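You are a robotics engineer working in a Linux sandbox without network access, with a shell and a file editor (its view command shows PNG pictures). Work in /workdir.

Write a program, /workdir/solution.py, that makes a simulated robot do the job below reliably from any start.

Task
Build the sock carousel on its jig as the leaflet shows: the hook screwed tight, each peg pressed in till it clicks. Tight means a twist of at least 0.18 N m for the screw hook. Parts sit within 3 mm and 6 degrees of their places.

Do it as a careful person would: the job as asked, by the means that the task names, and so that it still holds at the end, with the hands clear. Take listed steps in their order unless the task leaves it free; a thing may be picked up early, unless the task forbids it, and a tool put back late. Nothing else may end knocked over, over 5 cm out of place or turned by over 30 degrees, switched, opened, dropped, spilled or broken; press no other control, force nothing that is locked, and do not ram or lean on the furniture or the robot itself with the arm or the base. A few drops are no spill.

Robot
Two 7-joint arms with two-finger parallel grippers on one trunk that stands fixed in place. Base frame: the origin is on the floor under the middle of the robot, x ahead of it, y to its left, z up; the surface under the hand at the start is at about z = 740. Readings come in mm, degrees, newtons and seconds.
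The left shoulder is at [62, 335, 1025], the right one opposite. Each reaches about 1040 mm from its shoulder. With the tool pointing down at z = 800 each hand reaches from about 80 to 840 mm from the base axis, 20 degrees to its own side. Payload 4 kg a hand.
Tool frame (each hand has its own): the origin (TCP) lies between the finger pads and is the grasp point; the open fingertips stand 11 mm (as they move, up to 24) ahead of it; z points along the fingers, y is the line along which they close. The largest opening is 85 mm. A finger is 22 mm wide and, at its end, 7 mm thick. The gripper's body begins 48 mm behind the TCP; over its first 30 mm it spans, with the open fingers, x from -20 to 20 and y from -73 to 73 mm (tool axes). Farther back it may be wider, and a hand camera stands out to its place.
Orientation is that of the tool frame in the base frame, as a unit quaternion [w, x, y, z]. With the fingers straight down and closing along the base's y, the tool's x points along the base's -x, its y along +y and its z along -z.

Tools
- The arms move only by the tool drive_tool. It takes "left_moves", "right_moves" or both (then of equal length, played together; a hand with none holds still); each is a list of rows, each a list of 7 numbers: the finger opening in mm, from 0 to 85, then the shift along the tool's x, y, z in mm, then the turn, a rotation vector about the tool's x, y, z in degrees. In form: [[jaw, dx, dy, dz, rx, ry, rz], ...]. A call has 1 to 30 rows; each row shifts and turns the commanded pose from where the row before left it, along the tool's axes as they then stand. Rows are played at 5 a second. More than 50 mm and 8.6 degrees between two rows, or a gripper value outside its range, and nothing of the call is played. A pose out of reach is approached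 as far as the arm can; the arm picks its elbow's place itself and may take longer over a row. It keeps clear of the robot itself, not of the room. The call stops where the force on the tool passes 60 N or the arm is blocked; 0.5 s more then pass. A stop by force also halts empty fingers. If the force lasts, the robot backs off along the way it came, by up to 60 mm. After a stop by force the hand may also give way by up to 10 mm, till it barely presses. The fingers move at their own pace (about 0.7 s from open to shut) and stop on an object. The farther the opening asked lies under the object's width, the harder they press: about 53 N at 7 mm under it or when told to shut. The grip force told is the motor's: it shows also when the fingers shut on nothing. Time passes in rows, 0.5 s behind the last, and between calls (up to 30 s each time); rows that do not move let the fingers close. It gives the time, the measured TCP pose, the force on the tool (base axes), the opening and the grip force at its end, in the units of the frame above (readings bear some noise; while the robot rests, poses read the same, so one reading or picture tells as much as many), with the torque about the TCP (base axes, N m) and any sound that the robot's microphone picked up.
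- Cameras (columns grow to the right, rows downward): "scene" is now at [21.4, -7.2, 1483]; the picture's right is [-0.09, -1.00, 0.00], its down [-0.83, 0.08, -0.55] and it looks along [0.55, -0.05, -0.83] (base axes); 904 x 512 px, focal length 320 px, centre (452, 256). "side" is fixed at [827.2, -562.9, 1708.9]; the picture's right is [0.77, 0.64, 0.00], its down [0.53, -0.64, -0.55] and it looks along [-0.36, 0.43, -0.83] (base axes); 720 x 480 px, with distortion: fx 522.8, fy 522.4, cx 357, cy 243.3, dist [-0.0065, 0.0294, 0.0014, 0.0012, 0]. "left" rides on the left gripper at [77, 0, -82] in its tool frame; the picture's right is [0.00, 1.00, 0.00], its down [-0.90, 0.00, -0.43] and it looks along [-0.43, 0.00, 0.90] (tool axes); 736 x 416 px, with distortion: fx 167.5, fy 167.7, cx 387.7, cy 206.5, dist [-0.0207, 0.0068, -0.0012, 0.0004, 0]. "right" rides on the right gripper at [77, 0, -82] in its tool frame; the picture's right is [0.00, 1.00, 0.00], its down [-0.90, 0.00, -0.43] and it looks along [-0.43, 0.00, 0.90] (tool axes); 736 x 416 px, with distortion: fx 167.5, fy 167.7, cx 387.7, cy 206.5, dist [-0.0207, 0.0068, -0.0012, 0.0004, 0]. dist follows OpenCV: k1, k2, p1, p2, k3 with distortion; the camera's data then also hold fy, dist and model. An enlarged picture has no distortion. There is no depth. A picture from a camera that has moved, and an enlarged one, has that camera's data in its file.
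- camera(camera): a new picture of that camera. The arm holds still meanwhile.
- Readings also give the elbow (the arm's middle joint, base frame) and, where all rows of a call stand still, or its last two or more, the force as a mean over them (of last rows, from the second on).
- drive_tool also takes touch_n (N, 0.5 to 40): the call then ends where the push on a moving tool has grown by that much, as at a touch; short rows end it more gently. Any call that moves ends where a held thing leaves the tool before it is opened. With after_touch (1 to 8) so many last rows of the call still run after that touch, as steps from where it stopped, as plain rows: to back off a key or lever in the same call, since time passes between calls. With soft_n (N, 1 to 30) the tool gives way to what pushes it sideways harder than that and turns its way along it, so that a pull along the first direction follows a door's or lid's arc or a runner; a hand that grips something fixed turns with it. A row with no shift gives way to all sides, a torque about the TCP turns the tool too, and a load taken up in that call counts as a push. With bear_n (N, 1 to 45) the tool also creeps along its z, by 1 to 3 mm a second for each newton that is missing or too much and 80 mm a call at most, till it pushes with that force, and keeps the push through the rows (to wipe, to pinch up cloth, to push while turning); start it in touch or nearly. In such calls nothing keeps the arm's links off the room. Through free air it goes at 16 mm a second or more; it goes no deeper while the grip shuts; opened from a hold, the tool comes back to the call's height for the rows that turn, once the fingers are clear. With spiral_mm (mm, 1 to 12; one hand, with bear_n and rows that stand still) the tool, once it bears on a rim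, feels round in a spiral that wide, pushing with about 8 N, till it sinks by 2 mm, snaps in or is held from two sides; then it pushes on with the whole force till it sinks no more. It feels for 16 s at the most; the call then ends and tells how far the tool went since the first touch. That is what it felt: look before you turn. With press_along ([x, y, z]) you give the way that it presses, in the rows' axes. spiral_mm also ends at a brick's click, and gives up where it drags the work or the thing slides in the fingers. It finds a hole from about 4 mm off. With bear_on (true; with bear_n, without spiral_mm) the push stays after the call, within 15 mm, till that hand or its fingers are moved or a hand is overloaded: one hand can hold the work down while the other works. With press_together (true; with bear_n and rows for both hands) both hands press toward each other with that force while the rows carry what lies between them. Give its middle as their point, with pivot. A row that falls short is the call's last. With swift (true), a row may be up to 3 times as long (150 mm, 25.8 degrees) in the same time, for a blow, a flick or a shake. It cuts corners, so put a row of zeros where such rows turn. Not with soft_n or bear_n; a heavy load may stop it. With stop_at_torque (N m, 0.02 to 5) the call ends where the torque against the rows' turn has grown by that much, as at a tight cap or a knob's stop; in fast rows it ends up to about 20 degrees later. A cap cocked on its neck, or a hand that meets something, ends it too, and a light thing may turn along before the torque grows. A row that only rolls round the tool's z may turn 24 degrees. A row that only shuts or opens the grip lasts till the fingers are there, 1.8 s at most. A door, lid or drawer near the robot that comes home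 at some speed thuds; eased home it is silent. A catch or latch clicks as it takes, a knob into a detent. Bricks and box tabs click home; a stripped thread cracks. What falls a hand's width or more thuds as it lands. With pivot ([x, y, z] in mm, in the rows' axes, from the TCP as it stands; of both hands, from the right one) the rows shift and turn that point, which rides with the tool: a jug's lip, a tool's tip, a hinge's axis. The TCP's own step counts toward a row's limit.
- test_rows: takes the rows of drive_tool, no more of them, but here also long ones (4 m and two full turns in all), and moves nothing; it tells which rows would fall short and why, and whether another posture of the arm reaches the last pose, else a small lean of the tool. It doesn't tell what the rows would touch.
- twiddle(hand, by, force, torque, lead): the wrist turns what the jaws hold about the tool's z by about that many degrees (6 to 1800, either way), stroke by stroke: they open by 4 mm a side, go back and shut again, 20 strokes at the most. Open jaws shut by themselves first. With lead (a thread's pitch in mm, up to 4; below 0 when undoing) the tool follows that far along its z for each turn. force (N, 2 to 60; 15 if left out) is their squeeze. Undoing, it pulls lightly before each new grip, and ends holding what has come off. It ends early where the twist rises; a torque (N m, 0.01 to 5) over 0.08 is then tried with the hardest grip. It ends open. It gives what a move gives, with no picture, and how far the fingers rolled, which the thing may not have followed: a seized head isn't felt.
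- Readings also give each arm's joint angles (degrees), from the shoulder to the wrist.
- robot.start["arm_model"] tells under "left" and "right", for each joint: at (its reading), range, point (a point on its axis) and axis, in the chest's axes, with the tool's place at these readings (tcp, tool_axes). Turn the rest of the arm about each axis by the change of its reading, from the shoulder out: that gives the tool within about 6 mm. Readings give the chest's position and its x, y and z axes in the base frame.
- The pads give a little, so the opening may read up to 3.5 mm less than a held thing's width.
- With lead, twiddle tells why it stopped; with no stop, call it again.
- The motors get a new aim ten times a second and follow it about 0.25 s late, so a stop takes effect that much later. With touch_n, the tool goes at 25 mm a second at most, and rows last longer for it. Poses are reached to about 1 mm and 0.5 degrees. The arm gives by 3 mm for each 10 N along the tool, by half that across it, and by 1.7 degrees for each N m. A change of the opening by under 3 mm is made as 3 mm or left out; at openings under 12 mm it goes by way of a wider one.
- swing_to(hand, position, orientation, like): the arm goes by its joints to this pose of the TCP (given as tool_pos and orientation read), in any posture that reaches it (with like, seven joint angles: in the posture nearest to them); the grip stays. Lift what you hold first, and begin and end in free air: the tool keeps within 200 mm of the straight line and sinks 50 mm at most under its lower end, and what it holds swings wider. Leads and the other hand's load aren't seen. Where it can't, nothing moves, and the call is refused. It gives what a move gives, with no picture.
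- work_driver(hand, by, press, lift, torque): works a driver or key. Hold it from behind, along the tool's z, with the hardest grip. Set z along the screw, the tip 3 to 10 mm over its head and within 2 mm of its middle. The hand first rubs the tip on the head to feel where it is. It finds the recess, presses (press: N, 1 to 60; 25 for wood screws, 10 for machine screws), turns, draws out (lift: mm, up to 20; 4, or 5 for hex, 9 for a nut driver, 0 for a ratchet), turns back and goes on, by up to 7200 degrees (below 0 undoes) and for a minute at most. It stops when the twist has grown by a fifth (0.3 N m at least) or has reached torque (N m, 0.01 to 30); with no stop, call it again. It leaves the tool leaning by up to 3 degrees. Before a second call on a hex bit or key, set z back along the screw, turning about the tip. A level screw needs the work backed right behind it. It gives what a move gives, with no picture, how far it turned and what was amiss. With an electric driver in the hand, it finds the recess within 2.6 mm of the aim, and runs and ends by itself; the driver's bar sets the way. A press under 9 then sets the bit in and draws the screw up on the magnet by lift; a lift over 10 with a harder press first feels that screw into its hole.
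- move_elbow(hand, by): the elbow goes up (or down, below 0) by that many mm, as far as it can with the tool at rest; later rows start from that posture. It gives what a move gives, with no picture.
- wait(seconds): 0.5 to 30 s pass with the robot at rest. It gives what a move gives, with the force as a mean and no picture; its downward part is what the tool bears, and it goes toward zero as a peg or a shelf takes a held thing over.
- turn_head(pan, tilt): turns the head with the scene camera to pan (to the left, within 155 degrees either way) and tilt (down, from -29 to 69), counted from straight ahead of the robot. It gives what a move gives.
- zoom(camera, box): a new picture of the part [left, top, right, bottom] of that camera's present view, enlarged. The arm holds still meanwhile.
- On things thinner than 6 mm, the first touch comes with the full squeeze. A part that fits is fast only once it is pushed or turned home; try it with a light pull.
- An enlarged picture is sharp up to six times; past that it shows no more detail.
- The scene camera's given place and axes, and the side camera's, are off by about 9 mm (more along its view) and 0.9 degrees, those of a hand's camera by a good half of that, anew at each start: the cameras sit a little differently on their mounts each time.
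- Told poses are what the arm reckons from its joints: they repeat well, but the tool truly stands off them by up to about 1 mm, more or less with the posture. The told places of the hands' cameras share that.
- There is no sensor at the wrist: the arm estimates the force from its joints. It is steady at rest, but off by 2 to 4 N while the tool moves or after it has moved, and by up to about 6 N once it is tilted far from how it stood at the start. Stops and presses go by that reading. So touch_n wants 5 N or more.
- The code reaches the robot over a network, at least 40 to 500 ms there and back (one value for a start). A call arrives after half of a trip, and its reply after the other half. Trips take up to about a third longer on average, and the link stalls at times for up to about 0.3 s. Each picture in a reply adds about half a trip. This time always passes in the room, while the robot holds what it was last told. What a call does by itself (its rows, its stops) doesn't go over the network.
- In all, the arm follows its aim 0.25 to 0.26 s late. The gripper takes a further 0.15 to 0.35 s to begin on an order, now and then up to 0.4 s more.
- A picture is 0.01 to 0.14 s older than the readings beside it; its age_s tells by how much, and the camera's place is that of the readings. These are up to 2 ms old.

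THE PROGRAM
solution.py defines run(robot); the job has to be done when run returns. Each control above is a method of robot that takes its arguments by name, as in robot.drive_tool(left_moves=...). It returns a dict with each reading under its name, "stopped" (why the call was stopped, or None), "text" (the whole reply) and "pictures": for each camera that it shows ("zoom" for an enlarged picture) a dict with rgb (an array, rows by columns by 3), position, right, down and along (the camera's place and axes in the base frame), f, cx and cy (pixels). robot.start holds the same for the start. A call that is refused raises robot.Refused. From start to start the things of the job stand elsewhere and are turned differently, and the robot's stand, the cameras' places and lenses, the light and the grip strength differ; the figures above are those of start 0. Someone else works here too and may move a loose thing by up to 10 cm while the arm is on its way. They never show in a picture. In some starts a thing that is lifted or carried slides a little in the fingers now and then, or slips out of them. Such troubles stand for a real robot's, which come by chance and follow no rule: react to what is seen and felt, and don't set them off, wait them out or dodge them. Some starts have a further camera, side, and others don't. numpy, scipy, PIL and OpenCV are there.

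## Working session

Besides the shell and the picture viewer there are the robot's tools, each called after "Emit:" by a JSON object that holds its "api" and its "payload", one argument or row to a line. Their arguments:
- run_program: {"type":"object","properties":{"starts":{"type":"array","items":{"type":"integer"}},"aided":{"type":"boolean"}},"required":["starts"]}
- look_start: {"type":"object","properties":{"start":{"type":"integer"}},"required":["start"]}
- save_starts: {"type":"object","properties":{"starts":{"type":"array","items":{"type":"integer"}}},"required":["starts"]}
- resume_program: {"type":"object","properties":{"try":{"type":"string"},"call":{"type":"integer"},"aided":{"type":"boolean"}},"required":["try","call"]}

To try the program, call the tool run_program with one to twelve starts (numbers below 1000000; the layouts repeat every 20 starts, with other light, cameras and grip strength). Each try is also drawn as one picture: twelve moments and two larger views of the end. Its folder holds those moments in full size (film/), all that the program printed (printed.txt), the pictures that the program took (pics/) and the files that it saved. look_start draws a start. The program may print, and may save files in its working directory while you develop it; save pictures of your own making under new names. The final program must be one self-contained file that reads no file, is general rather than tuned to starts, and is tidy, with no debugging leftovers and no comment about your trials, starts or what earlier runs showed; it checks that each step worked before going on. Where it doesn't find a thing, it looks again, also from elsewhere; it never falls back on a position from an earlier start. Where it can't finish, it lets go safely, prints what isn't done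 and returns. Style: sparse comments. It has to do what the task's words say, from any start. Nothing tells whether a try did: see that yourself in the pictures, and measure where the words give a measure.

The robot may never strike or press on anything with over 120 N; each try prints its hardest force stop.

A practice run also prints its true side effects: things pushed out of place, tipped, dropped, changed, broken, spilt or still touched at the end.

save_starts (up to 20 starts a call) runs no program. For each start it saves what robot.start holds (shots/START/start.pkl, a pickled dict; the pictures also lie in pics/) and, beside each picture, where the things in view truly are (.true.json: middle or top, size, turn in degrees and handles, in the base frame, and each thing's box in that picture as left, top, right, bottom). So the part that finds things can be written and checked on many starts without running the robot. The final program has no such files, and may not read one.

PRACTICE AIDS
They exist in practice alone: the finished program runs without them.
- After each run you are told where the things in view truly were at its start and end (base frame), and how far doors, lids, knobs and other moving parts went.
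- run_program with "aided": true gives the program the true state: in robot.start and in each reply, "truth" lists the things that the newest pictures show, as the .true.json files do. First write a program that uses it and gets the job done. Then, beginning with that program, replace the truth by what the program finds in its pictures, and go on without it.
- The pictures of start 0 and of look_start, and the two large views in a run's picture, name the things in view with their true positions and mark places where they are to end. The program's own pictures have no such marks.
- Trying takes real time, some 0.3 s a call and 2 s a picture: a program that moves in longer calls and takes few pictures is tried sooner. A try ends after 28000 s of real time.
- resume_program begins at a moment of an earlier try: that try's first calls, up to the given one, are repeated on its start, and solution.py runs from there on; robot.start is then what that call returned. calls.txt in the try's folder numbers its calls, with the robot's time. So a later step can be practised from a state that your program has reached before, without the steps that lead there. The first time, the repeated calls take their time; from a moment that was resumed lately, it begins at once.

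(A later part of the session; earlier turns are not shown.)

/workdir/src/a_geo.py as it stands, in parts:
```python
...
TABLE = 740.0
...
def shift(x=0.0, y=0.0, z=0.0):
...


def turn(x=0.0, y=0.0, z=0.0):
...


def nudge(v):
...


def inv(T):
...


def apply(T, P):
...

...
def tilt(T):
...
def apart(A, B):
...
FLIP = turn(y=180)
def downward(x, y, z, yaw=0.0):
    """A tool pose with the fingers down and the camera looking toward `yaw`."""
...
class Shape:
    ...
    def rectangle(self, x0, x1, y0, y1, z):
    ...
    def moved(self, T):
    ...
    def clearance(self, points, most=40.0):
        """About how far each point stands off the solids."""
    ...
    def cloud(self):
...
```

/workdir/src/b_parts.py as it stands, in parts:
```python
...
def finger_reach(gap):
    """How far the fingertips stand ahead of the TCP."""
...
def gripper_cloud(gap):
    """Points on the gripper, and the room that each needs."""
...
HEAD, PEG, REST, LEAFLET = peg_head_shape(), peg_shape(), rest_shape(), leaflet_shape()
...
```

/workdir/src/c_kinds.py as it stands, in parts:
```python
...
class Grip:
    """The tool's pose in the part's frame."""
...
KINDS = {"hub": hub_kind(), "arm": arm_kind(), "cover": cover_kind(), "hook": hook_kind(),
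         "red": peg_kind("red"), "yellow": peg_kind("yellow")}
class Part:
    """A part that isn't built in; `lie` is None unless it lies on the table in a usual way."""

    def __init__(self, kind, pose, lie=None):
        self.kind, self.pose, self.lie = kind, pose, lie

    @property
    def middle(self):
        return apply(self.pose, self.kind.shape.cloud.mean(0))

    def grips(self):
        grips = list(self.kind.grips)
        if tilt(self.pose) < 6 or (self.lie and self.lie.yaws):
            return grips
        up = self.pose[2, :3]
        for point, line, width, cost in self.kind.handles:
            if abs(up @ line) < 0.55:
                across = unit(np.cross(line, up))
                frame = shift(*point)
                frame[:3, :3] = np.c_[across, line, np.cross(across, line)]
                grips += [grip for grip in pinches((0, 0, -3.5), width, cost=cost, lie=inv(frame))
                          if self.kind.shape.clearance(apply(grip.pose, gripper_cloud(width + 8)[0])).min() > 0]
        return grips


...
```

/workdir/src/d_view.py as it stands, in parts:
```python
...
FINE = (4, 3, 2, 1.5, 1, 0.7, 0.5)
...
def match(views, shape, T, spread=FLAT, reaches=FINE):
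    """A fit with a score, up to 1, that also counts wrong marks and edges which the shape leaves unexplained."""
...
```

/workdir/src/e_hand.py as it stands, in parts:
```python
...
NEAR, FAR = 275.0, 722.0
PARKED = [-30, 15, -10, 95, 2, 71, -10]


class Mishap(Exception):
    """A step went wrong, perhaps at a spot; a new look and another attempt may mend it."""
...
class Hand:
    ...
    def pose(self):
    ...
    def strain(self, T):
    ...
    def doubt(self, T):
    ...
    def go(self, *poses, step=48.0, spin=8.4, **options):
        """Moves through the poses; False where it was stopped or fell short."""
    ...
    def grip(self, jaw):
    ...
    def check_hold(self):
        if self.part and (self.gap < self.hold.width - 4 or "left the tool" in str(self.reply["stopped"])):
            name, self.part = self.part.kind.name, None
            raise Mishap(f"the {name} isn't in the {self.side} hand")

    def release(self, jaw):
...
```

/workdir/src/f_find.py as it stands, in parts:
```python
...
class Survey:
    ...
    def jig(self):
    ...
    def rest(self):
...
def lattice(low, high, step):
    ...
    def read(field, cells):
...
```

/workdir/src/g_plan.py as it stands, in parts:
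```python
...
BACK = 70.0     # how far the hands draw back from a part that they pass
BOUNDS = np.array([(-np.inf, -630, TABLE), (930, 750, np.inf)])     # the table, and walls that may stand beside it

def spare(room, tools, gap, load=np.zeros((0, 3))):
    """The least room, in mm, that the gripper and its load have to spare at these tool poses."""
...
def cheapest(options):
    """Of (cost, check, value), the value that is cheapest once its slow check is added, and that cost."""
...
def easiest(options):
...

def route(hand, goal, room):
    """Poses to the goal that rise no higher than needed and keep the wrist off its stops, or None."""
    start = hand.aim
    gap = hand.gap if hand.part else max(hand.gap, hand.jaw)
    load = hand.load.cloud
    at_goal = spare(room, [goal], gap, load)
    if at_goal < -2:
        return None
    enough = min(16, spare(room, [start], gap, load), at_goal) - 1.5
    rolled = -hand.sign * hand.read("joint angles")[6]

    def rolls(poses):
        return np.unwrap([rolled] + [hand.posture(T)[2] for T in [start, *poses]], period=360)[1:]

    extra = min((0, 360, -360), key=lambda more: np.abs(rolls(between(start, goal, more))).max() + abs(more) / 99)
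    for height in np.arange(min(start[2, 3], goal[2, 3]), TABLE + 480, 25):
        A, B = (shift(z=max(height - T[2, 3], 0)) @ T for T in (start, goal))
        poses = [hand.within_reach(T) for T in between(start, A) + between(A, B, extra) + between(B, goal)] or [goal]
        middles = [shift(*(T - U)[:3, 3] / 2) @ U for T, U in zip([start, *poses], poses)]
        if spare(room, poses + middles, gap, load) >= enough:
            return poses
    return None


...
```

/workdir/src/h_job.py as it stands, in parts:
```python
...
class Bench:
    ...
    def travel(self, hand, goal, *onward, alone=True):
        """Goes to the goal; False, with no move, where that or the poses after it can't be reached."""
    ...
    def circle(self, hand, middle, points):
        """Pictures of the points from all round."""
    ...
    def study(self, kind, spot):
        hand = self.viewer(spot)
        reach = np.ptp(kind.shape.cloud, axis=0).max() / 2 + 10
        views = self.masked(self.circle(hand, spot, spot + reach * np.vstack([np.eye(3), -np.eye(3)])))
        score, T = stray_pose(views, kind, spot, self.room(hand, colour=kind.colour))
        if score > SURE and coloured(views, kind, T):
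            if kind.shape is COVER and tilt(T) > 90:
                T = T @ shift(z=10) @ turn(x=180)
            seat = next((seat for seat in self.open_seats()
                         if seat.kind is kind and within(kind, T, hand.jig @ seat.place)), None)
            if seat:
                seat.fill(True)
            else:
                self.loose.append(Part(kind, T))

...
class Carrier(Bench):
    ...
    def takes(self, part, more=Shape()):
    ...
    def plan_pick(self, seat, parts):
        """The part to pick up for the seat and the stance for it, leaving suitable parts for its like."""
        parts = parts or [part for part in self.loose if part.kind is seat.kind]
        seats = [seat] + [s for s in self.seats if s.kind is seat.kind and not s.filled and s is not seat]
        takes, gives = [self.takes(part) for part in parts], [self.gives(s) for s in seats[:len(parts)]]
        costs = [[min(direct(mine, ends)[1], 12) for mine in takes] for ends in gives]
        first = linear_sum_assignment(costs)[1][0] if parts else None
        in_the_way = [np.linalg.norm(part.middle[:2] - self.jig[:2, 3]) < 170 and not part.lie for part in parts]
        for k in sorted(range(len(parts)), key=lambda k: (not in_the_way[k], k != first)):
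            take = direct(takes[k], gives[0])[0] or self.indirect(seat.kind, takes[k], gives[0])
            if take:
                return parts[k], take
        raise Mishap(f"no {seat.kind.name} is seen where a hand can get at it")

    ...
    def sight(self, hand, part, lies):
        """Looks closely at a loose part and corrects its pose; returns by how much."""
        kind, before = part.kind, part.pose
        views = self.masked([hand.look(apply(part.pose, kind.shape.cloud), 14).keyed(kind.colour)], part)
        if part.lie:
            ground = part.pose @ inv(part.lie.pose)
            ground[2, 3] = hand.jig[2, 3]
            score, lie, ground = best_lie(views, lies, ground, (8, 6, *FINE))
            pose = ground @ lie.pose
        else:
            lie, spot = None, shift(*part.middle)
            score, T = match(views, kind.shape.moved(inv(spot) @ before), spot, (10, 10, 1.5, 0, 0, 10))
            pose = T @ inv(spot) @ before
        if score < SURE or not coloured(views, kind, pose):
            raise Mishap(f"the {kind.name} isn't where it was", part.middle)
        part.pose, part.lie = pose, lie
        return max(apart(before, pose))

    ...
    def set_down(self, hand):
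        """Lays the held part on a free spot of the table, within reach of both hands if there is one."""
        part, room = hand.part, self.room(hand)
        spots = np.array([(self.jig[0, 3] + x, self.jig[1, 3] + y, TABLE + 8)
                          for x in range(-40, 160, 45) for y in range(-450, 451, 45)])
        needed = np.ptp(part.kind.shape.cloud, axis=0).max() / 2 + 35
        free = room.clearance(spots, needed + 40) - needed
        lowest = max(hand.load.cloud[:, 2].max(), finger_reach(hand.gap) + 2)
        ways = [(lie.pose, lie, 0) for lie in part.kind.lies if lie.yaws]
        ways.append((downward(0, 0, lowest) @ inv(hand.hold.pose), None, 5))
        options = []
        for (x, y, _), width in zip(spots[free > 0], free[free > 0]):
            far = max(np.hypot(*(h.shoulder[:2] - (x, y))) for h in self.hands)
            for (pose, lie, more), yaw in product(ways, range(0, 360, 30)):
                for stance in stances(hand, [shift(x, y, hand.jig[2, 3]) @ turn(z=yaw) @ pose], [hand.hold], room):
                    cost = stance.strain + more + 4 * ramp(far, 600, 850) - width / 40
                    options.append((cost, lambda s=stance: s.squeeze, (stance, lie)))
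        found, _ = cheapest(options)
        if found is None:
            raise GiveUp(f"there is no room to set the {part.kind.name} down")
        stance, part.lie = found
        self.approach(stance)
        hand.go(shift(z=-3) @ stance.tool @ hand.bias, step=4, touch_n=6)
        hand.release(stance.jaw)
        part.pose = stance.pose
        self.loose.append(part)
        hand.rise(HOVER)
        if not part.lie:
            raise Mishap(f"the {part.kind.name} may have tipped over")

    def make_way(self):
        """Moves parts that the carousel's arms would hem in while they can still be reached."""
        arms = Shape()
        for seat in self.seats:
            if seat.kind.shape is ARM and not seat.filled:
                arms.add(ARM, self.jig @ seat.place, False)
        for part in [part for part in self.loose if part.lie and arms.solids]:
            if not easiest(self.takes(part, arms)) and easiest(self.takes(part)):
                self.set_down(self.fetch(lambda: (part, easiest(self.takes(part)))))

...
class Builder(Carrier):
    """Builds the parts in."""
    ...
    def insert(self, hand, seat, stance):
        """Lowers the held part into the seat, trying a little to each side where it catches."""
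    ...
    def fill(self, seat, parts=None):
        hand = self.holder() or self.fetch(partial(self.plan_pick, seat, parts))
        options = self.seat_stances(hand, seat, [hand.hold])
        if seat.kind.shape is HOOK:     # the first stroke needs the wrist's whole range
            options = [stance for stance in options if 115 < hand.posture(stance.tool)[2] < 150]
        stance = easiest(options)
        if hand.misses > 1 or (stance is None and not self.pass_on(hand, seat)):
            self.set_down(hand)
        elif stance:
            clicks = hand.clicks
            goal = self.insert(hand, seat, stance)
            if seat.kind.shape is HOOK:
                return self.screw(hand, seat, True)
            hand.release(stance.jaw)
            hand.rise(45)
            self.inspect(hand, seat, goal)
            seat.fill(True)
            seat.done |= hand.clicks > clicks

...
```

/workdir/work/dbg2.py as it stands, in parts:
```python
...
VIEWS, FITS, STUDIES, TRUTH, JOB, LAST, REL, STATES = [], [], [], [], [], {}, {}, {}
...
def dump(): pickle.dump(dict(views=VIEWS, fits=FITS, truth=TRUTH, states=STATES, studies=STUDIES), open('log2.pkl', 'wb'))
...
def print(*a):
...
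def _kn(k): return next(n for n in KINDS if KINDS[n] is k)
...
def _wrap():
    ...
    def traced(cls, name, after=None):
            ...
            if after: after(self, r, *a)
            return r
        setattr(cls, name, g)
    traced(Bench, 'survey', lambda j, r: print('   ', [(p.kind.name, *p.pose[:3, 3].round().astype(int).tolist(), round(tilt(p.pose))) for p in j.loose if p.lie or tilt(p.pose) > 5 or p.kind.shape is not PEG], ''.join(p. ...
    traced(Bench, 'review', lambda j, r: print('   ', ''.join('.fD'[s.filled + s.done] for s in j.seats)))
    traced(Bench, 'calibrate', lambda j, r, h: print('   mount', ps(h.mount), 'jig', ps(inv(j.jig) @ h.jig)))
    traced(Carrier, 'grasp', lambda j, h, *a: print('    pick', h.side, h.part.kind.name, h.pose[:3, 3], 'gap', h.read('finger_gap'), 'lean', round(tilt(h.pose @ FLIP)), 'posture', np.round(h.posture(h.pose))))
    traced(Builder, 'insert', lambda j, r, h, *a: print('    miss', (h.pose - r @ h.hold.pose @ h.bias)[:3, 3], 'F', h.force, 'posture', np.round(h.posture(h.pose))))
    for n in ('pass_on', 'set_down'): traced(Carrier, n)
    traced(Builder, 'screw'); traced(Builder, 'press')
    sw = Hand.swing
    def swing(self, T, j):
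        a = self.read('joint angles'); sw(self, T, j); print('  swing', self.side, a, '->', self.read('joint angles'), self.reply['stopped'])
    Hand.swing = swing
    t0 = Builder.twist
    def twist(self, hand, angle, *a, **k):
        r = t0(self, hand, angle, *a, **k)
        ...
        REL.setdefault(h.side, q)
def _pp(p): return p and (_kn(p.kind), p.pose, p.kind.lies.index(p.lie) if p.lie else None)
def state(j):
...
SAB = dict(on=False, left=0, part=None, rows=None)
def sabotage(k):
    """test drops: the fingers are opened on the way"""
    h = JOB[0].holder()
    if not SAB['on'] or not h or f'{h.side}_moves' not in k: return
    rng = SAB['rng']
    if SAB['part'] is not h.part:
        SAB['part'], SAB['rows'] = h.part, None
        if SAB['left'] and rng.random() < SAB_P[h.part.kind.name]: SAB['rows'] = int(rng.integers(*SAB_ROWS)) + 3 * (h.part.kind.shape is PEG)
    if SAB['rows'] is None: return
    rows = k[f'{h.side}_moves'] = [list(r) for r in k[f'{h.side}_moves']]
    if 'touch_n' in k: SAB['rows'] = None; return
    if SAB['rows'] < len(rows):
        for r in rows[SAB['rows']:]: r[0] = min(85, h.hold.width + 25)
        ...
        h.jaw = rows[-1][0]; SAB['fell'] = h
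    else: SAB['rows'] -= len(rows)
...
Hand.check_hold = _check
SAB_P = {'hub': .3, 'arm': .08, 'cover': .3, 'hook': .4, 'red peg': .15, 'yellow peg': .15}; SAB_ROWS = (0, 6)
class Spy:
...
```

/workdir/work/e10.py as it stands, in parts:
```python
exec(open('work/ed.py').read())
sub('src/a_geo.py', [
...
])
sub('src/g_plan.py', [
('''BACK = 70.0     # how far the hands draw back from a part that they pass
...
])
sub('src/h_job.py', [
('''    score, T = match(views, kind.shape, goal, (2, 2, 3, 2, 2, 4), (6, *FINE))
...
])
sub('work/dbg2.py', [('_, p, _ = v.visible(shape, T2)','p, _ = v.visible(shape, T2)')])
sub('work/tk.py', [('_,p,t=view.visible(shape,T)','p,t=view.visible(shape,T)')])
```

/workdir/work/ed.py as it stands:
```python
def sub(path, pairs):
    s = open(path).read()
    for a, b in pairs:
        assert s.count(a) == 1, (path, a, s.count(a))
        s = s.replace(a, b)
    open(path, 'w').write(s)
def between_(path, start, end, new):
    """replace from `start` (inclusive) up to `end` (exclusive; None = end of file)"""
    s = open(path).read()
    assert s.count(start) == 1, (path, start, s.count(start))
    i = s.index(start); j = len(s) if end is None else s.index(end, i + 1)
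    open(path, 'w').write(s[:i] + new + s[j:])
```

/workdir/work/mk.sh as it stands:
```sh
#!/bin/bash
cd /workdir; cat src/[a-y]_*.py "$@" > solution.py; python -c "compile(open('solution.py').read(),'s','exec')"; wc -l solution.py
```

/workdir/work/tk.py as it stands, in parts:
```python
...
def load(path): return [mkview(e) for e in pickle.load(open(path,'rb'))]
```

```bash
cd /workdir; python - <<'E'
exec(open('work/ed.py').read())
sub('src/h_job.py', [('''            score, T = match(views, kind.shape.moved(inv(spot) @ before), spot, (10, 10, 1.5, 0, 0, 10))
''','''            shape = kind.shape.moved(inv(spot) @ before)
            score, T = max((match(views, shape, spot @ shift(x, y), (10, 10, 1.5, 0, 0, 10), (8, 6, *FINE))
                            for x, y in ((0, 0), *product((4, -4), (4, -4)))), key=lambda entry: entry[0])
''')])
E
cat work/t6.py | head -60; cat work/st.py
```

```text
import sys,time; sys.path.insert(0,'work')
from tk import *
class FR:
    def __init__(s,k): s.start=pickle.load(open(f'shots/{k}/start.pkl','rb'))
W={}
_bl=best_lie; SC=[]
_ly=Survey.lying
def overlap(a,b,_o=overlap): return _o(a,b)
for s in map(int,sys.argv[1:]) if len(sys.argv)>1 else range(20):
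    vs=load(glob.glob(f'runs/02[01]_start{s}/log.pkl')[0]); job=Builder(FR(s)); t0=time.time()
    S=lambda:[vs[k] for k in (0,1,4,5)]
    ok=job.find_stands(S()); 
    for h in job.hands: h.jig=job.jig
    job.find_parts(S()); ok2=[k.name for k in job.missing()]; W[s]=(job.jig,job.rest,job.leaflet,[(p.kind.name,p.pose,p.lie and p.kind.lies.index(p.lie)) for p in job.loose])
    out=[]; t1=time.time()
    def fill(seat,parts=None):
        try: plan=job.plan_pick(seat,parts)
        except Mishap: plan=None
        seat.filled=True; seat.done=seat.kind.shape is not PEG
        if plan is None: out.append(f'{seat.kind.name}:NONE'); return
        part,take=plan; job.loose.remove(part); h=take.hand
        g=easiest(job_stances(h,seat,[take.grip]))
        if g is None:
            seat.filled=False; p,c=job.best_pass(h,take.grip,job.seat_stances(job.other(h),seat,seat.kind.grips)); seat.filled=True
            out.append(f'{seat.kind.name[:3]}:{h.side[0]}{take.strain+take.squeeze:.1f}>'+(f'pass{c:.1f}@{p[2][1,3]:.0f},{p[2][2,3]:.0f}' if p else 'RELAY'))
        else: out.append(f'{seat.kind.name[:3]}:{h.side[0]}{take.strain+take.squeeze:.1f}+{g.strain+g.squeeze:.1f}'+(f'^{tilt(take.tool@FLIP):.0f}' if tilt(take.tool@FLIP)>3 else ''))
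    def job_stances(h,seat,g):
        seat.filled=False; r=job.seat_stances(h,seat,g); seat.filled=True; return r
    def press(seats):
        options=[[st for h in job.hands for st in stances(h,[h.jig@seat.place],THUMBS,job.room(h,seat),25)] for seat in seats]
        ch,c=cheapest((sum(s.strain for s in g),lambda g=g:crowding(g),g) for g in product(*options) if len({s.hand for s in g})==len(g))
        if c>.7: out.append(f'P{c:.1f}')
        for x in seats: x.done=True
    job.fill=fill; job.fit_hook=fill; job.press=press
    job.fetch=lambda plan:out.append('MOVE '+plan()[0].kind.name+str(round(plan()[1].strain+plan()[1].squeeze,1))); job.set_down=lambda h:0; job.make_way()
    while not all(x.done for x in job.seats): job.advance()
    print(s,ok,ok2,f'{t1-t0:.0f}s {time.time()-t1:.0f}s',' '.join(out).replace('0.0','0'),flush=True)
if len(sys.argv)==1: pickle.dump(W,open('work/worlds.pkl','wb'))
import re,sys,glob,collections,numpy as np
D=collections.defaultdict(list)
for f in sorted(glob.glob(f'/workdir/runs/{sys.argv[1]}*/trace.txt')):
    L=open(f).read().split('\n'); kind=None; best={}
    for i,l in enumerate(L):
        m=re.match(r'\[\d+\] t\S+ (pick|insert|pass_on|press) ?(\w+)? ?(\w+)?',l)
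        if m: kind=m.group(3) or 'press'
        m=re.match(r'    v(\d+) (\w+) .* ([\d.]+) x ([\d.]+)$',l)
        if m:
            k=kind
            if m.group(2)=='sight':
                nx=[re.match(r'\[\d+\] t\S+ pick \w+ (\w+)',x) for x in L[i:i+6]]; nx=[x for x in nx if x]
                if nx: k=nx[0].group(1)
            key=(int(m.group(1)),m.group(2),k); s,e=float(m.group(3)),float(m.group(4))
            if s*e>=best.get(key,(0,0))[0]*best.get(key,(0,0))[1]: best[key]=(s,e)
    for (v,w,k),x in best.items(): D[w,'peg' if k in('red','yellow') else k].append(x)
for k,v in sorted(D.items(),key=str):
    v=np.array(v); print(k,len(v),'share',np.percentile(v[:,0],[0,5,50]).round(2),'expl',np.percentile(v[:,1],[0,5,50]).round(2),'prod',np.sort(v.prod(1))[:4].round(2))
```

```bash
cd /workdir; work/mk.sh; timeout 570 python work/t6.py 2>&1 | cut -c1-330
```

```text
2043 solution.py
Traceback (most recent call last):
  File "/workdir/work/t6.py", line 36, in <module>
    while not all(x.done for x in job.seats): job.advance()
                                              ~~~~~~~~~~~^^
  File "/workdir/src/h_job.py", line 628, in advance
    self.fit_hook(todo[0])
    ~~~~~~~~~~~~~^^^^^^^^^
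  File "/workdir/work/t6.py", line 24, in fill
    seat.filled=False; p,c=job.best_pass(h,take.grip,job.seat_stances(job.other(h),seat,seat.kind.grips)); seat.filled=True
                           ~~~~~~~~~~~~~^^^^^^^^^^^^^^^^^^^^^^^^^^^^^^^^^^^^^^^^^^^^^^^^^^^^^^^^^^^^^^^^^
TypeError: Carrier.best_pass() missing 1 required positional argument: 'gives'
```

```bash
cd /workdir; sed -i 's/job.best_pass(h,take.grip/job.best_pass(seat.kind,h,take.grip/' work/t6.py; nproc; (timeout 570 python work/t6.py 0 1 2 3 4 5 6 7 8 9 > work/o1.txt 2>&1 & timeout 570 python work/t6.py 10 11 12 13 14 15 16 17 18 19 > work/o2.txt 2>&1; wait); cat work/o1.txt work/o2.txt | sed 's/yel/y/g; s/red/r/g; s/arm/a/g' | cut -c1-330
```

```text
2
0 True [] 8s 4s hub:r0+0 a:l0+0 a:l0+0 a:l0+0 a:l0.3+0.3 cov:r0+0 hoo:r0>pass1.0@228,865 r:l0+0 r:r0+0 r:r0+0 r:r0+0 y:l0.2+0 y:r0+0 y:r0+0 y:r0+0
1 True [] 8s 3s hub:r0+0 a:l0+0 a:r0.2+0.2^9 a:l0+0 a:l0+0 cov:r0+0 hoo:r0>pass1.0@-272,865 r:r0+0 r:r0+0 r:r0+0 r:r0+0 y:r0+0 y:r0+0 y:r0+0 y:r0+0
2 True [] 7s 4s hub:r0+0 a:l0+0 a:r0+0 a:r0+0 a:l0.2+0.2^9 cov:l0.2+0.2^9 hoo:r0>pass0.7@228,820 r:r0+0 r:l0.2+0.2^9 r:r0.6+0.2^9 r:r1.1+0 y:r0+0 y:r0+0 y:r0+0 y:r0.2+0.2^9
3 True [] 6s 4s hub:l0.5+0 a:l0+0 a:r0+0 a:r0.2+0.2^9 a:l0+0 cov:r0.2+0.2^9 hoo:r0>pass1.0@-272,865 r:r0+0 r:r0+0 r:r0+0 r:l0+0 y:l0.1+0 y:r0+0 y:r0+0 y:r0+0
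4 True [] 8s 4s hub:r0+0 a:l0.4+0.4^9 a:l0+0 a:r0+0 a:l0+0 cov:l0.8+0.7^17 hoo:r0>pass1.0@-272,865 r:r0+0 r:l0+0 r:l0+0 r:r0.2+0 y:r0+0 y:r0+0 y:r0+0 y:r0.4+0.2^9
5 True [] 8s 5s hub:l0+0 a:l0+0 a:l0.2+0.2^9 a:l0.4+0.3 a:l2.1+0.2^9 cov:r0+0 hoo:l0>pass1.0@-228,865 r:l0+0 r:r0+0 r:l0+0 r:l0+0 y:l0+0 y:r0+0 P1.2 y:l0+0 P1.2 y:r0+0
6 True [] 8s 5s hub:r0.2+0.2^9 a:l0+0 a:l0.3+0 a:l0+0 a:l0.4+0.2^9 cov:r0+0 hoo:l0.8>pass1.0@266,858 r:l0+0 r:r0+0 r:r0+0 r:r0+0 y:l0.2+0.2^9 y:r0+0 y:r0+0 y:r0+0
7 True [] 8s 5s hub:l0+0 a:l0+0 a:r0.3+0.2^9 a:l0.1+0 a:l0.4+0.4^9 cov:r0+0 hoo:l0>pass1.0@-228,865 r:r0+0 r:r0+0 r:l0+0 r:l0.2+0.2^9 y:l0+0 y:r0+0 P0.9 y:r0+0 P0.9 y:r1.0+0
8 True [] 8s 4s hub:r0+0 a:l0+0 a:r0.2+0.2^9 a:l0+0 a:r0.2+0.2^9 cov:r0+0 hoo:r0>pass1.0@-272,865 r:l0.2+0.2^9 r:r1.1+0.2^9 r:l0+0 r:r0.2+0 y:r0+0 y:r0+0 y:r0.5+0 y:r1.7+0.2^9
9 True [] 8s 4s hub:r0+0 a:l0+0 a:r0.4+0.2^9 a:l0+0 a:l0+0 cov:r0+0 hoo:r0>pass1.0@228,865 r:l0+0 r:r0+0 r:r0+0 r:l0+0 y:l0+0 y:r0+0 y:r0+0 y:l0+0
10 True [] 9s 4s hub:r0+0 a:l0+0 a:r1.0+0.5^9 a:l0+0 a:l0.2+0.2^9 cov:l0+0 hoo:l0.2>pass1.0@-229,862 r:l0+0 r:r0.2+0.2^9 r:l0+0 r:l0+0 y:l0+0 y:r0+0 P0.8 y:l0.2+0 P0.9 y:l0.2+0.2^9
11 True [] 8s 6s hub:r0.3+0.2^9 a:l0+0 a:l0.2+0.2^9 a:l0+0 a:r2.5+1.9^25 cov:r0+0 hoo:r0>pass1.0@-272,865 r:r0+0 r:r0+0 r:r0+0 r:r0+0 y:r0.2+0.2^9 y:r0+0 y:r0+0 y:r0+0
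12 True [] 6s 4s hub:l0+0 a:l0+0 a:r0.6+0.3 a:l0+0 a:l1.7+0.2^9 cov:l0.6+0.2^9 hoo:l0>pass1.0@-228,865 r:l0+0 r:r0+0 r:l0+0 r:l0+0 y:l0+0 y:r0+0 y:l0+0 y:l0+0
13 True [] 8s 4s hub:l0.2+0.2^9 a:l0+0 a:l0+0 a:r0.2+0.2^9 a:l0.4+0.4^9 cov:r0+0 hoo:r0>pass1.0@-272,865 r:r0+0 r:r0+0 r:r0+0 r:r0+0 y:r0+0 y:r0+0 y:r0+0 y:r0+0
14 True [] 8s 4s hub:r0+0 a:l0+0 a:l0+0 a:l0+0 a:l0.1+0 cov:l0.3+0.2^9 hoo:r0.6>pass1.0@-266,858 r:l0+0 r:r0+0 r:r0+0 r:r0+0 y:l0.2+0 y:r0+0 y:r0+0 y:r0+0
15 True [] 8s 4s hub:r0+0 a:l0+0 a:l0.2+0.2^9 a:r0.8+0.8^17 a:l0+0 cov:r0+0 hoo:l0.2>pass0.7@271,817 r:r0+0 r:r0+0 r:r0+0 r:r0+0 y:r0+0 y:r0+0 y:r0+0 y:r0+0
16 True [] 8s 4s hub:l0+0 a:l0+0 a:l0+0 a:l0.1+0.1 a:l0.4+0 cov:l0.2+0.2^9 hoo:r0.2>pass1.0@-271,862 r:r0.2+0.2^9 r:r0+0 r:r0+0 r:r0+0 y:r0.7+0.7^17 y:r0+0 y:r0+0 y:r0+0
17 True [] 8s 4s hub:l0+0 a:l0+0 a:r0.3+0 a:r0+0 a:l1.6+0 cov:r0+0 hoo:l2.4>pass1.6@266,858 r:r0+0 r:r0+0 r:r0+0 r:r0.1+0 y:r0+0 y:r0+0 y:r0+0 y:r0+0.2
18 True [] 8s 5s MOVE cover3.2 hub:r0.2+0.3^9 a:l0+0 a:l0+0.2 a:l0+0 a:l0.9+0.2^9 cover:NONE hoo:r0.2>pass1.0@-73,871 r:l2.1+0.2^9 r:r0+0 r:l0.2+0.2^9 r:r0+0 r:l0+0 r:r0+0 y:r0+0 y:l0.2+0.2^9 y:r0+0 y:l0.7+0.7^17 P1.2 y:r0+0 y:l0+0 P1.2 y:r0+0
19 True [] 8s 3s hub:r0+0 a:l0+0 a:l0+0 a:r0+0 a:l0+0 cov:l0+0 hoo:r1.0>pass1.0@-266,862 r:r0+0 r:r0+0 r:r0+0 r:r0+0 y:r0.2+0.2^9 y:r0+0 y:r0+0 y:r0+0
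```

```bash
cd /workdir; cat > work/t31.py <<'E'
import sys,time; sys.path.insert(0,'work')
from tk import *
from multiprocessing import Pool
class FR:
    def __init__(s,k): s.start=pickle.load(open(f'shots/{k}/start.pkl','rb'))
W=pickle.load(open('work/worlds.pkl','rb'))
def world(s,upto):
    job=Builder(FR(s)); job.jig,job.rest,job.leaflet,parts=W[s]
    for h in job.hands: h.jig=job.jig
    for x in job.seats[:upto]: x.filled=x.done=True
    pegs=[p for p in parts if 'peg' in p[0]]
    job.loose=[Part(KINDS[p[0].split()[0]],p[1]) for p in sorted(pegs,key=lambda p:p[0])[max(upto-7,0)+1:]]
    return job
def sample(job,rng,kind):
    room=job.room(job.hands[0])
    while True:
        u=rng.random(); c=job.rest[:2,3]*u+job.jig[:2,3]*(1-u)+rng.normal(0,85,2)
        if kind.shape is PEG: lie=shift(0,0,6.6)@turn(x=(87,-87)[rng.integers(2)]); mid=apply(lie,(0,0,-23)); lie=shift(-mid[0],-mid[1])@lie
        else: lie=kind.lies[rng.integers(len(kind.lies))].pose
        q=apply(inv(job.jig@turn(z=45)),(*c,TABLE)); z=12 if np.abs(q[:2]).max()<120 else 0
        T=shift(*c,TABLE+z)@turn(z=rng.uniform(0,360))@lie
        if c[0]>job.jig[0,3]-190 and room.clearance(apply(shift(z=.8)@T,kind.shape.cloud)).min()>-.3: return Part(kind,T),z
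def one(a):
    s,i=a; rng=np.random.default_rng(s*1000+i); kind=KINDS[sys.argv[1]]
    job=world(s,int(rng.integers(7,15)) if kind.shape is PEG else {'hub':0,'arm':3,'cover':5,'hook':6}[kind.name])
    part,z=sample(job,rng,kind); job.loose.append(part); t=time.time()
    take=easiest(job.takes(part)); t=time.time()-t; extra=None
    if take is None and hasattr(job,'plan_shove'): extra=job.plan_shove(part) is not None
    return s,i,z,take is not None,t,apply(inv(job.jig),part.middle)[:2],part.middle[:2]-job.jig[:2,3],extra,take and (take.grip.width,round(tilt(take.tool@FLIP)))
if __name__=='__main__':
    with Pool(2) as p: R=p.map(one,[(s,i) for s in range(20) for i in range(int(sys.argv[2]))])
    import collections
    for z in (0,12):
        r=[x for x in R if x[2]==z]; print('z',z,len(r),'ok',np.mean([x[3] for x in r]).round(2),'time',np.max([x[4] for x in r]).round(1),'shove',collections.Counter(x[7] for x in r if not x[3]))
    print(collections.Counter(x[8] for x in R))
    pickle.dump(R,open('work/t31.pkl','wb'))
    im=np.full((700,900,3),255,np.uint8)
    for x in R: cv2.circle(im,(int(300-x[6][1]),int(350-x[6][0])),4,(0,160,0) if x[3] else (255,0,0) if x[7] else (0,0,255),-1)
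    cv2.rectangle(im,(180,230),(420,470),(0,0,0)); cv2.imwrite('work/o.png',im)
E
timeout 570 python work/t31.py red 20
```

```text
z 0 226 ok 0.78 time 0.2 shove Counter({None: 49})
z 12 174 ok 0.16 time 0.2 shove Counter({None: 146})
Counter({None: 195, (19, 0): 113, (19, 9): 25, (19, 17): 18, (28, 17): 14, (28, 9): 13, (19, 25): 8, (28, 25): 7, (28, 0): 7})
```

View /workdir/work/o.png

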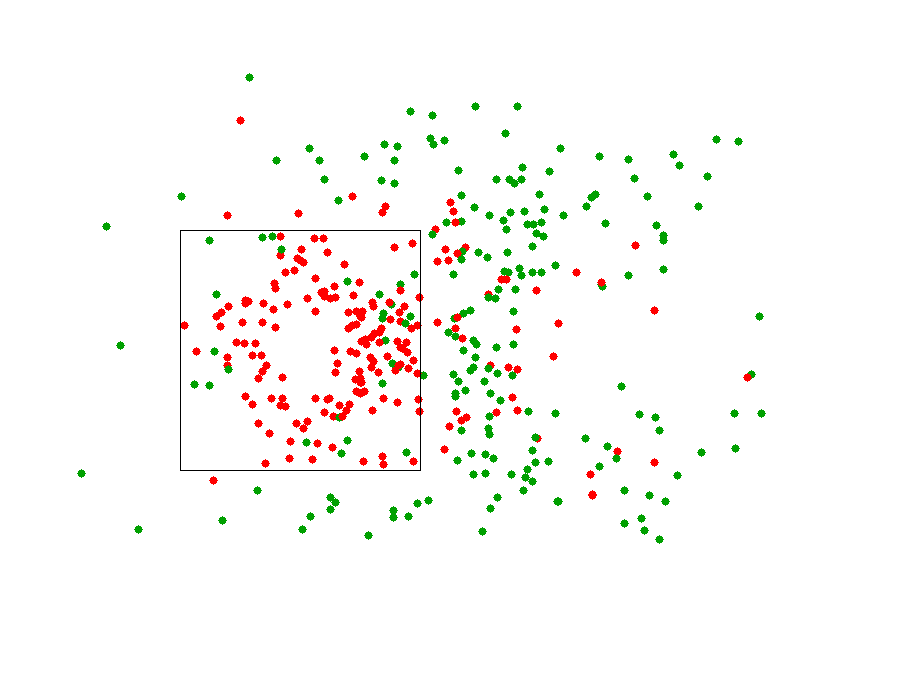

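```bash
cd /workdir; cat > work/t32.py <<'E'
import sys; exec(open('work/t31.py').read().split("def one(a)")[0])
@cache
def body(shape):
    grid=lattice(shape.cloud.min(0)+.5,shape.cloud.max(0),2.5).reshape(-1,3)
    return grid[shape.clearance(grid)<0]
def snatches(part,leans,yawstep):
    pts=apply(part.pose,body(part.kind.shape)); low=pts[:,2].min(); mid=pts.mean(0); out=[]
    for yaw in range(0,360,yawstep):
        F=shift(mid[0],mid[1],low+1.5)@turn(z=yaw); q=apply(inv(F),pts)
        for x,lean in product(np.arange(q[:,0].min()+4,q[:,0].max()-3,9),leans):
            tip=F@shift(x,0,11*abs(np.sin(np.radians(lean))))@turn(y=lean)@FLIP
            p=apply(inv(tip),pts); s=p[(np.abs(p[:,0])<14)&(p[:,2]<2)]; inner=s[(np.abs(s[:,0])<10)&(s[:,2]<-1)]
            if len(inner)<25: continue
            w=np.ptp(s[:,1])+2.5
            if w<77: out.append((tip@shift(y=(s[:,1].max()+s[:,1].min())/2,z=-finger_reach(w)),w,lean))
    return out
def plan(job,part,leans,yawstep):
    room=job.room(job.hands[0],part); opts=[]
    for tool,w,lean in snatches(part,leans,yawstep):
        for h in job.hands:
            c=max(h.strain(tool),h.strain(tool@shift(z=-80)))+(lean/40)**2+w/20
            def chk(tool=tool,w=w):
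                if spare(room,[tool],w+8)<-1: return np.inf
                return 0 if spare(room,[tool@shift(z=-z) for z in (15,35,55,80)],w+8)>=0 else np.inf
            if c<np.inf: opts.append((c,chk,(w,lean)))
    return cheapest(opts)[0]
def one(a):
    s,i=a; rng=np.random.default_rng(s*1000+i); kind=KINDS[sys.argv[1]]
    job=world(s,int(rng.integers(7,15)) if kind.shape is PEG else {'hub':0,'arm':3,'cover':5,'hook':6}[kind.name])
    part,z=sample(job,rng,kind); job.loose.append(part)
    take=easiest(job.takes(part)); t=time.time(); extra=None
    if take is None: extra=plan(job,part,(0,15,-15,30,-30,42,-42,54,-54,66,-66),15)
    return s,i,z,take is not None,time.time()-t,0,part.middle[:2]-job.jig[:2,3],extra
with Pool(2) as p: R=p.map(one,[(s,i) for s in range(20) for i in range(int(sys.argv[2]))],1)
import collections
for z in (0,12):
    r=[x for x in R if x[2]==z]; print('z',z,len(r),'ok',np.mean([x[3] for x in r]).round(2),'time',np.max([x[4] for x in r]).round(1),'with snatch',np.mean([bool(x[3] or x[7]) for x in r]).round(2))
print(collections.Counter(abs(x[7][1]) for x in R if x[7]),collections.Counter(round(x[7][0],-1) for x in R if x[7]))
im=np.full((700,900,3),255,np.uint8)
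for x in R: cv2.circle(im,(int(300-x[6][1]),int(350-x[6][0])),4,(0,160,0) if x[3] else (255,0,0) if x[7] else (0,0,255),-1)
cv2.rectangle(im,(180,230),(420,470),(0,0,0)); cv2.imwrite('work/o.png',im)
E
OMP_NUM_THREADS=1 timeout 570 python work/t32.py red 15
```

```text
z 0 172 ok 0.79 time 2.2 with snatch 0.99
z 12 128 ok 0.16 time 5.7 with snatch 0.77
Counter({15: 53, 0: 24, 30: 18, 66: 6, 42: 6, 54: 5}) Counter({np.float64(30.0): 56, np.float64(10.0): 21, np.float64(20.0): 20, np.float64(40.0): 10, np.float64(50.0): 4, np.float64(60.0): 1})
```

View /workdir/work/o.png

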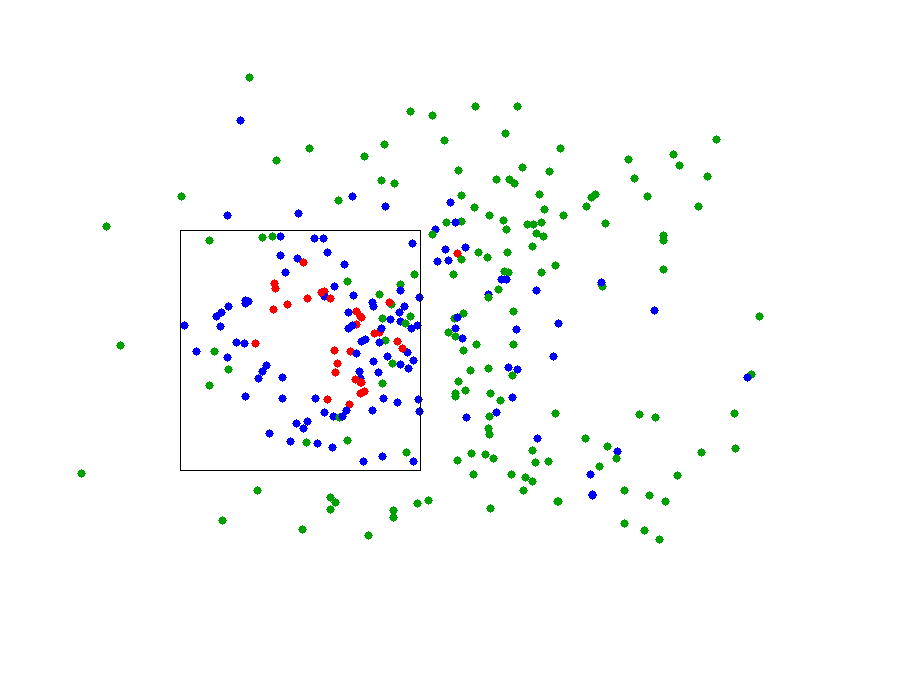

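```bash
cd /workdir; cat > work/e11.py <<'E'
exec(open('work/ed.py').read())
sub('src/g_plan.py', [
('''BOUNDS =''','''SLANT = 130.0   # the straight way in to a part that is hemmed in
BOUNDS ='''),
('''def route(hand, goal, room):''','''def slants(part):
    """Grips from any side, however askew, for a part that is hemmed in."""
    shape = part.kind.shape
    grid = lattice(shape.cloud.min(0) + 0.5, shape.cloud.max(0), 2.5).reshape(-1, 3)
    body = apply(part.pose, grid[shape.clearance(grid) < 0])
    for yaw in range(0, 360, 12):
        frame = shift(*part.middle[:2]) @ turn(z=yaw)
        along, _, up = apply(inv(frame), body).T
        for x, lean in product(np.arange(along.min() + 4, along.max() - 3, 9), range(-65, 66, 13)):
            low = up[np.abs(along - x) < 25].min() + 1.5 + 11 * abs(np.sin(np.radians(lean)))
            tips = frame @ shift(x, 0, low) @ turn(y=lean) @ FLIP
            u, v, w = apply(inv(tips), body).T
            across, held = v[(np.abs(u) < 14) & (w < 2)], np.sum((np.abs(u) < 10) & (w < -1))
            if held >= 25 and (width := np.ptp(across) + 2.5) < 75:
                tool = tips @ shift(y=across.min() + np.ptp(across) / 2, z=-finger_reach(0.75 * width))
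                yield Grip(inv(part.pose) @ tool, width, width / 20 + 60 / held + (lean / 40) ** 2)


def way_in(hands, part, room):
    """The hand and the grip that get best at a part that is hemmed in, or None."""
    def tight(grip):
        tool, jaw = part.pose @ grip.pose, grip.width + 9
        way = [tool @ shift(z=-back) for back in np.linspace(15, SLANT, 6)]
        way += [shift(z=z) @ way[-1] for z in (30, 60, 100)]
        load = apply(inv(grip.pose), part.kind.shape.cloud)
        free = (spare(room, [tool], jaw) > -1.5 and spare(room, way, jaw) > 0 and spare(room, way, jaw, load) > -4
                and part.kind.shape.clearance(apply(grip.pose, gripper_cloud(round(jaw))[0])).min() > 0)
        return 0 if free else np.inf

    options = []
    for grip, hand in product(slants(part), hands):
        tool = part.pose @ grip.pose
        cost = grip.cost + max(hand.strain(tool), hand.strain(tool @ shift(z=-SLANT))) + hand.doubt(tool)
        options.append((cost, partial(tight, grip), (hand, grip)))
    return cheapest(options)[0]


def route(hand, goal, room):'''),
])
sub('src/h_job.py', [
('''        in_the_way = [np.linalg.norm(part.middle[:2] - self.jig[:2, 3]) < 170 and not part.lie for part in parts]
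        for k in sorted(range(len(parts)), key=lambda k: (not in_the_way[k], k != first)):
''','''        for k in sorted(range(len(parts)), key=lambda k: (not parts[k].stray, k != first)):
'''),
('''self.loose.append(Part(kind, T))''','''self.loose.append(Part(kind, T, stray=True))'''),
('''        ways.append((downward(0, 0, lowest) @ inv(hand.hold.pose), None, 5))
''','''        ways.append((downward(0, 0, lowest) @ inv(hand.hold.pose), None, 5))
        if part.stray:
            under = apply(part.pose, part.kind.shape.cloud)[:, 2].min()
            ways.append((shift(*-part.middle[:2], 1 - under) @ part.pose, None, 2))
'''),
('''        part.pose = stance.pose
''','''        part.pose, part.stray = stance.pose, not part.lie
'''),
('''    def make_way(self):
        """Moves parts that the carousel's arms would hem in while they can still be reached."""
''','''    def extract(self, part, hand, grip):
        """Takes a part that is hemmed in out into the open."""
        tool, jaw = part.pose @ grip.pose, round(grip.width + 9)
        outside = tool @ shift(z=-SLANT)
        hand.failed.append(tool)
        hand.jaw = jaw
        if not self.travel(hand, outside, tool):
            raise Mishap(f"the {hand.side} hand can't get at the {part.kind.name} that way")
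        hand.go(tool, step=5, touch_n=8)
        if apart(hand.pose, tool)[0] < 5:
            hand.grip(0)
            if hand.gap > 4:
                self.loose.remove(part)
                hand.part, hand.hold = part, Grip(grip.pose, hand.gap - 4)
                if hand.go(outside, step=5, touch_n=12):
                    return self.set_down(hand)
                hand.go(hand.aim @ shift(z=3))
            hand.release(jaw)
        hand.go(outside, step=5, touch_n=12)
        raise Mishap(f"the {part.kind.name} didn't come out")

    def make_way(self):
        """Moves parts that are hemmed in, and those that the carousel's arms would hem in."""
        for part in self.loose:
            if (part.stray or part.lie) and not easiest(self.takes(part)):
                if found := way_in(self.hands, part, self.room(self.hands[0], part)):
                    self.extract(part, *found)
                    raise Mishap(f"the {part.kind.name} may have shifted in the fingers")
'''),
])
sub('src/c_kinds.py', [
('''    """A part that isn't built in; `lie` is None unless it lies on the table in a usual way."""

    def __init__(self, kind, pose, lie=None):
        self.kind, self.pose, self.lie = kind, pose, lie
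''','''    """A part that isn't built in. It has a `lie` on the table, stands in a hole, or is `stray`."""

    def __init__(self, kind, pose, lie=None, stray=False):
        self.kind, self.pose, self.lie, self.stray = kind, pose, lie, stray
'''),
])
sub('work/t31.py', [("if take is None and hasattr(job,'plan_shove'): extra=job.plan_shove(part) is not None","if take is None: t=time.time(); extra=way_in(job.hands,part,job.room(job.hands[0],part)) is not None; t=time.time()-t")])
E
python work/e11.py; work/mk.sh; python work/undef.py | grep -v "unused local"; OMP_NUM_THREADS=1 timeout 570 python work/t31.py red 12
```

```text
2109 solution.py
unused globals {'run'}
unused methods []
long lines []
z 0 132 ok 0.79 time 2.5 shove Counter({True: 27, False: 1})
z 12 108 ok 0.18 time 7.2 shove Counter({True: 61, False: 28})
Counter({None: 117, (19, 0): 70, (19, 9): 15, (19, 17): 9, (28, 9): 8, (28, 17): 7, (19, 25): 6, (28, 25): 5, (28, 0): 3})
```

```bash
cd /workdir; cat > work/e12.py <<'E'
exec(open('work/ed.py').read())
between_('src/h_job.py','''        if apart(hand.pose, tool)[0] < 5:
            hand.grip(0)''','''    def make_way(self):''','''        if apart(hand.pose, tool)[0] < 5:
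            hand.grip(0)
        if not hand.go(outside, step=5, touch_n=12):
            hand.grip(jaw)
            hand.go(outside, step=5, touch_n=12)
        if hand.jaw or hand.gap < 4:
            raise Mishap(f"the {part.kind.name} didn't come out")
        self.loose.remove(part)
        hand.part, hand.hold, hand.misses = part, Grip(grip.pose, hand.gap), MISSES
        self.set_down(hand)

''')
sub('src/h_job.py', [('if hand.misses > 1 or','if hand.misses >= MISSES or')])
sub('src/e_hand.py', [
('''            name, self.part = self.part.kind.name, None
            raise Mishap(f"the {name} isn't in the {self.side} hand")
''','''            name = self.part.kind.name
            self.grip(0)
            self.hold.width, self.misses = self.gap, MISSES
            if self.gap < 3:
                self.part = None
            raise Mishap(f"the {name} has slipped in or out of the {self.side} hand")
'''),
('''PARKED = [-30, 15, -10, 95, 2, 71, -10]
''','''PARKED = [-30, 15, -10, 95, 2, 71, -10]
MISSES = 2      # after so many failures to put a part in, it is set down and taken anew
'''),
])
sub('work/dbg2.py', [
("""        if SAB['left'] and rng.random() < SAB_P[h.part.kind.name]: SAB['rows'] = int(rng.integers(*SAB_ROWS)) + 3 * (h.part.kind.shape is PEG)
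    if SAB['rows'] is None: return
    rows = k[f'{h.side}_moves'] = [list(r) for r in k[f'{h.side}_moves']]
""","""        SAB['near'] = None
        if SAB['left'] and rng.random() < SAB_P[h.part.kind.name]:
            if rng.random() < SAB_NEAR: SAB['near'] = rng.uniform(120, 230)
            else: SAB['rows'] = int(rng.integers(*SAB_ROWS)) + 3 * (h.part.kind.shape is PEG)
    rows = k[f'{h.side}_moves'] = [list(r) for r in k[f'{h.side}_moves']]
    if SAB['near'] and 'touch_n' not in k and h.pose[2, 3] > 0:
        T = h.aim
        for i, r in enumerate(rows):
            T = T @ nudge(r[1:])
            if np.linalg.norm((T - JOB[0].jig)[:2, 3]) < SAB['near'] and np.linalg.norm((T - h.aim)[:2, 3]) > 20: SAB['rows'], SAB['near'] = i, None; break
    if SAB['rows'] is None: return
"""),
("SAB_P = {'hub': .3, 'arm': .08, 'cover': .3, 'hook': .4, 'red peg': .15, 'yellow peg': .15}; SAB_ROWS = (0, 6)","SAB_P = {'hub': .15, 'arm': .05, 'cover': .25, 'hook': .25, 'red peg': .3, 'yellow peg': .4}; SAB_ROWS = (0, 6); SAB_NEAR = .8"),
("for n in ('pass_on', 'set_down'): traced(Carrier, n)","for n in ('pass_on', 'set_down', 'extract'): traced(Carrier, n)"),
("def _pp(p): return p and (_kn(p.kind), p.pose, p.kind.lies.index(p.lie) if p.lie else None)","def _pp(p): return p and (_kn(p.kind), p.pose, p.kind.lies.index(p.lie) if p.lie else None, p.stray)"),
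])
E
python work/e12.py; grep -n "def grasp" -A32 src/h_job.py | head -5; work/mk.sh work/dbg2.py; python work/undef.py | grep -v "unused local"; cp -r src bak/src_034
```

```text
294:    def grasp(self, plan):
295-        """Grips the part that plan() names, planning anew if it lies otherwise than thought."""
296-        for _ in range(4):
297-            part, take = plan()
298-            if take is None:
2272 solution.py
unused globals {'os'}
unused methods []
long lines [2121, 2127, 2135, 2142, 2157, 2158, 2160, 2164, 2171, 2177, 2180, 2181, 2186, 2191, 2196, 2198, 2206, 2210, 2211, 2220, 2238, 2243, 2252, 2263]
```

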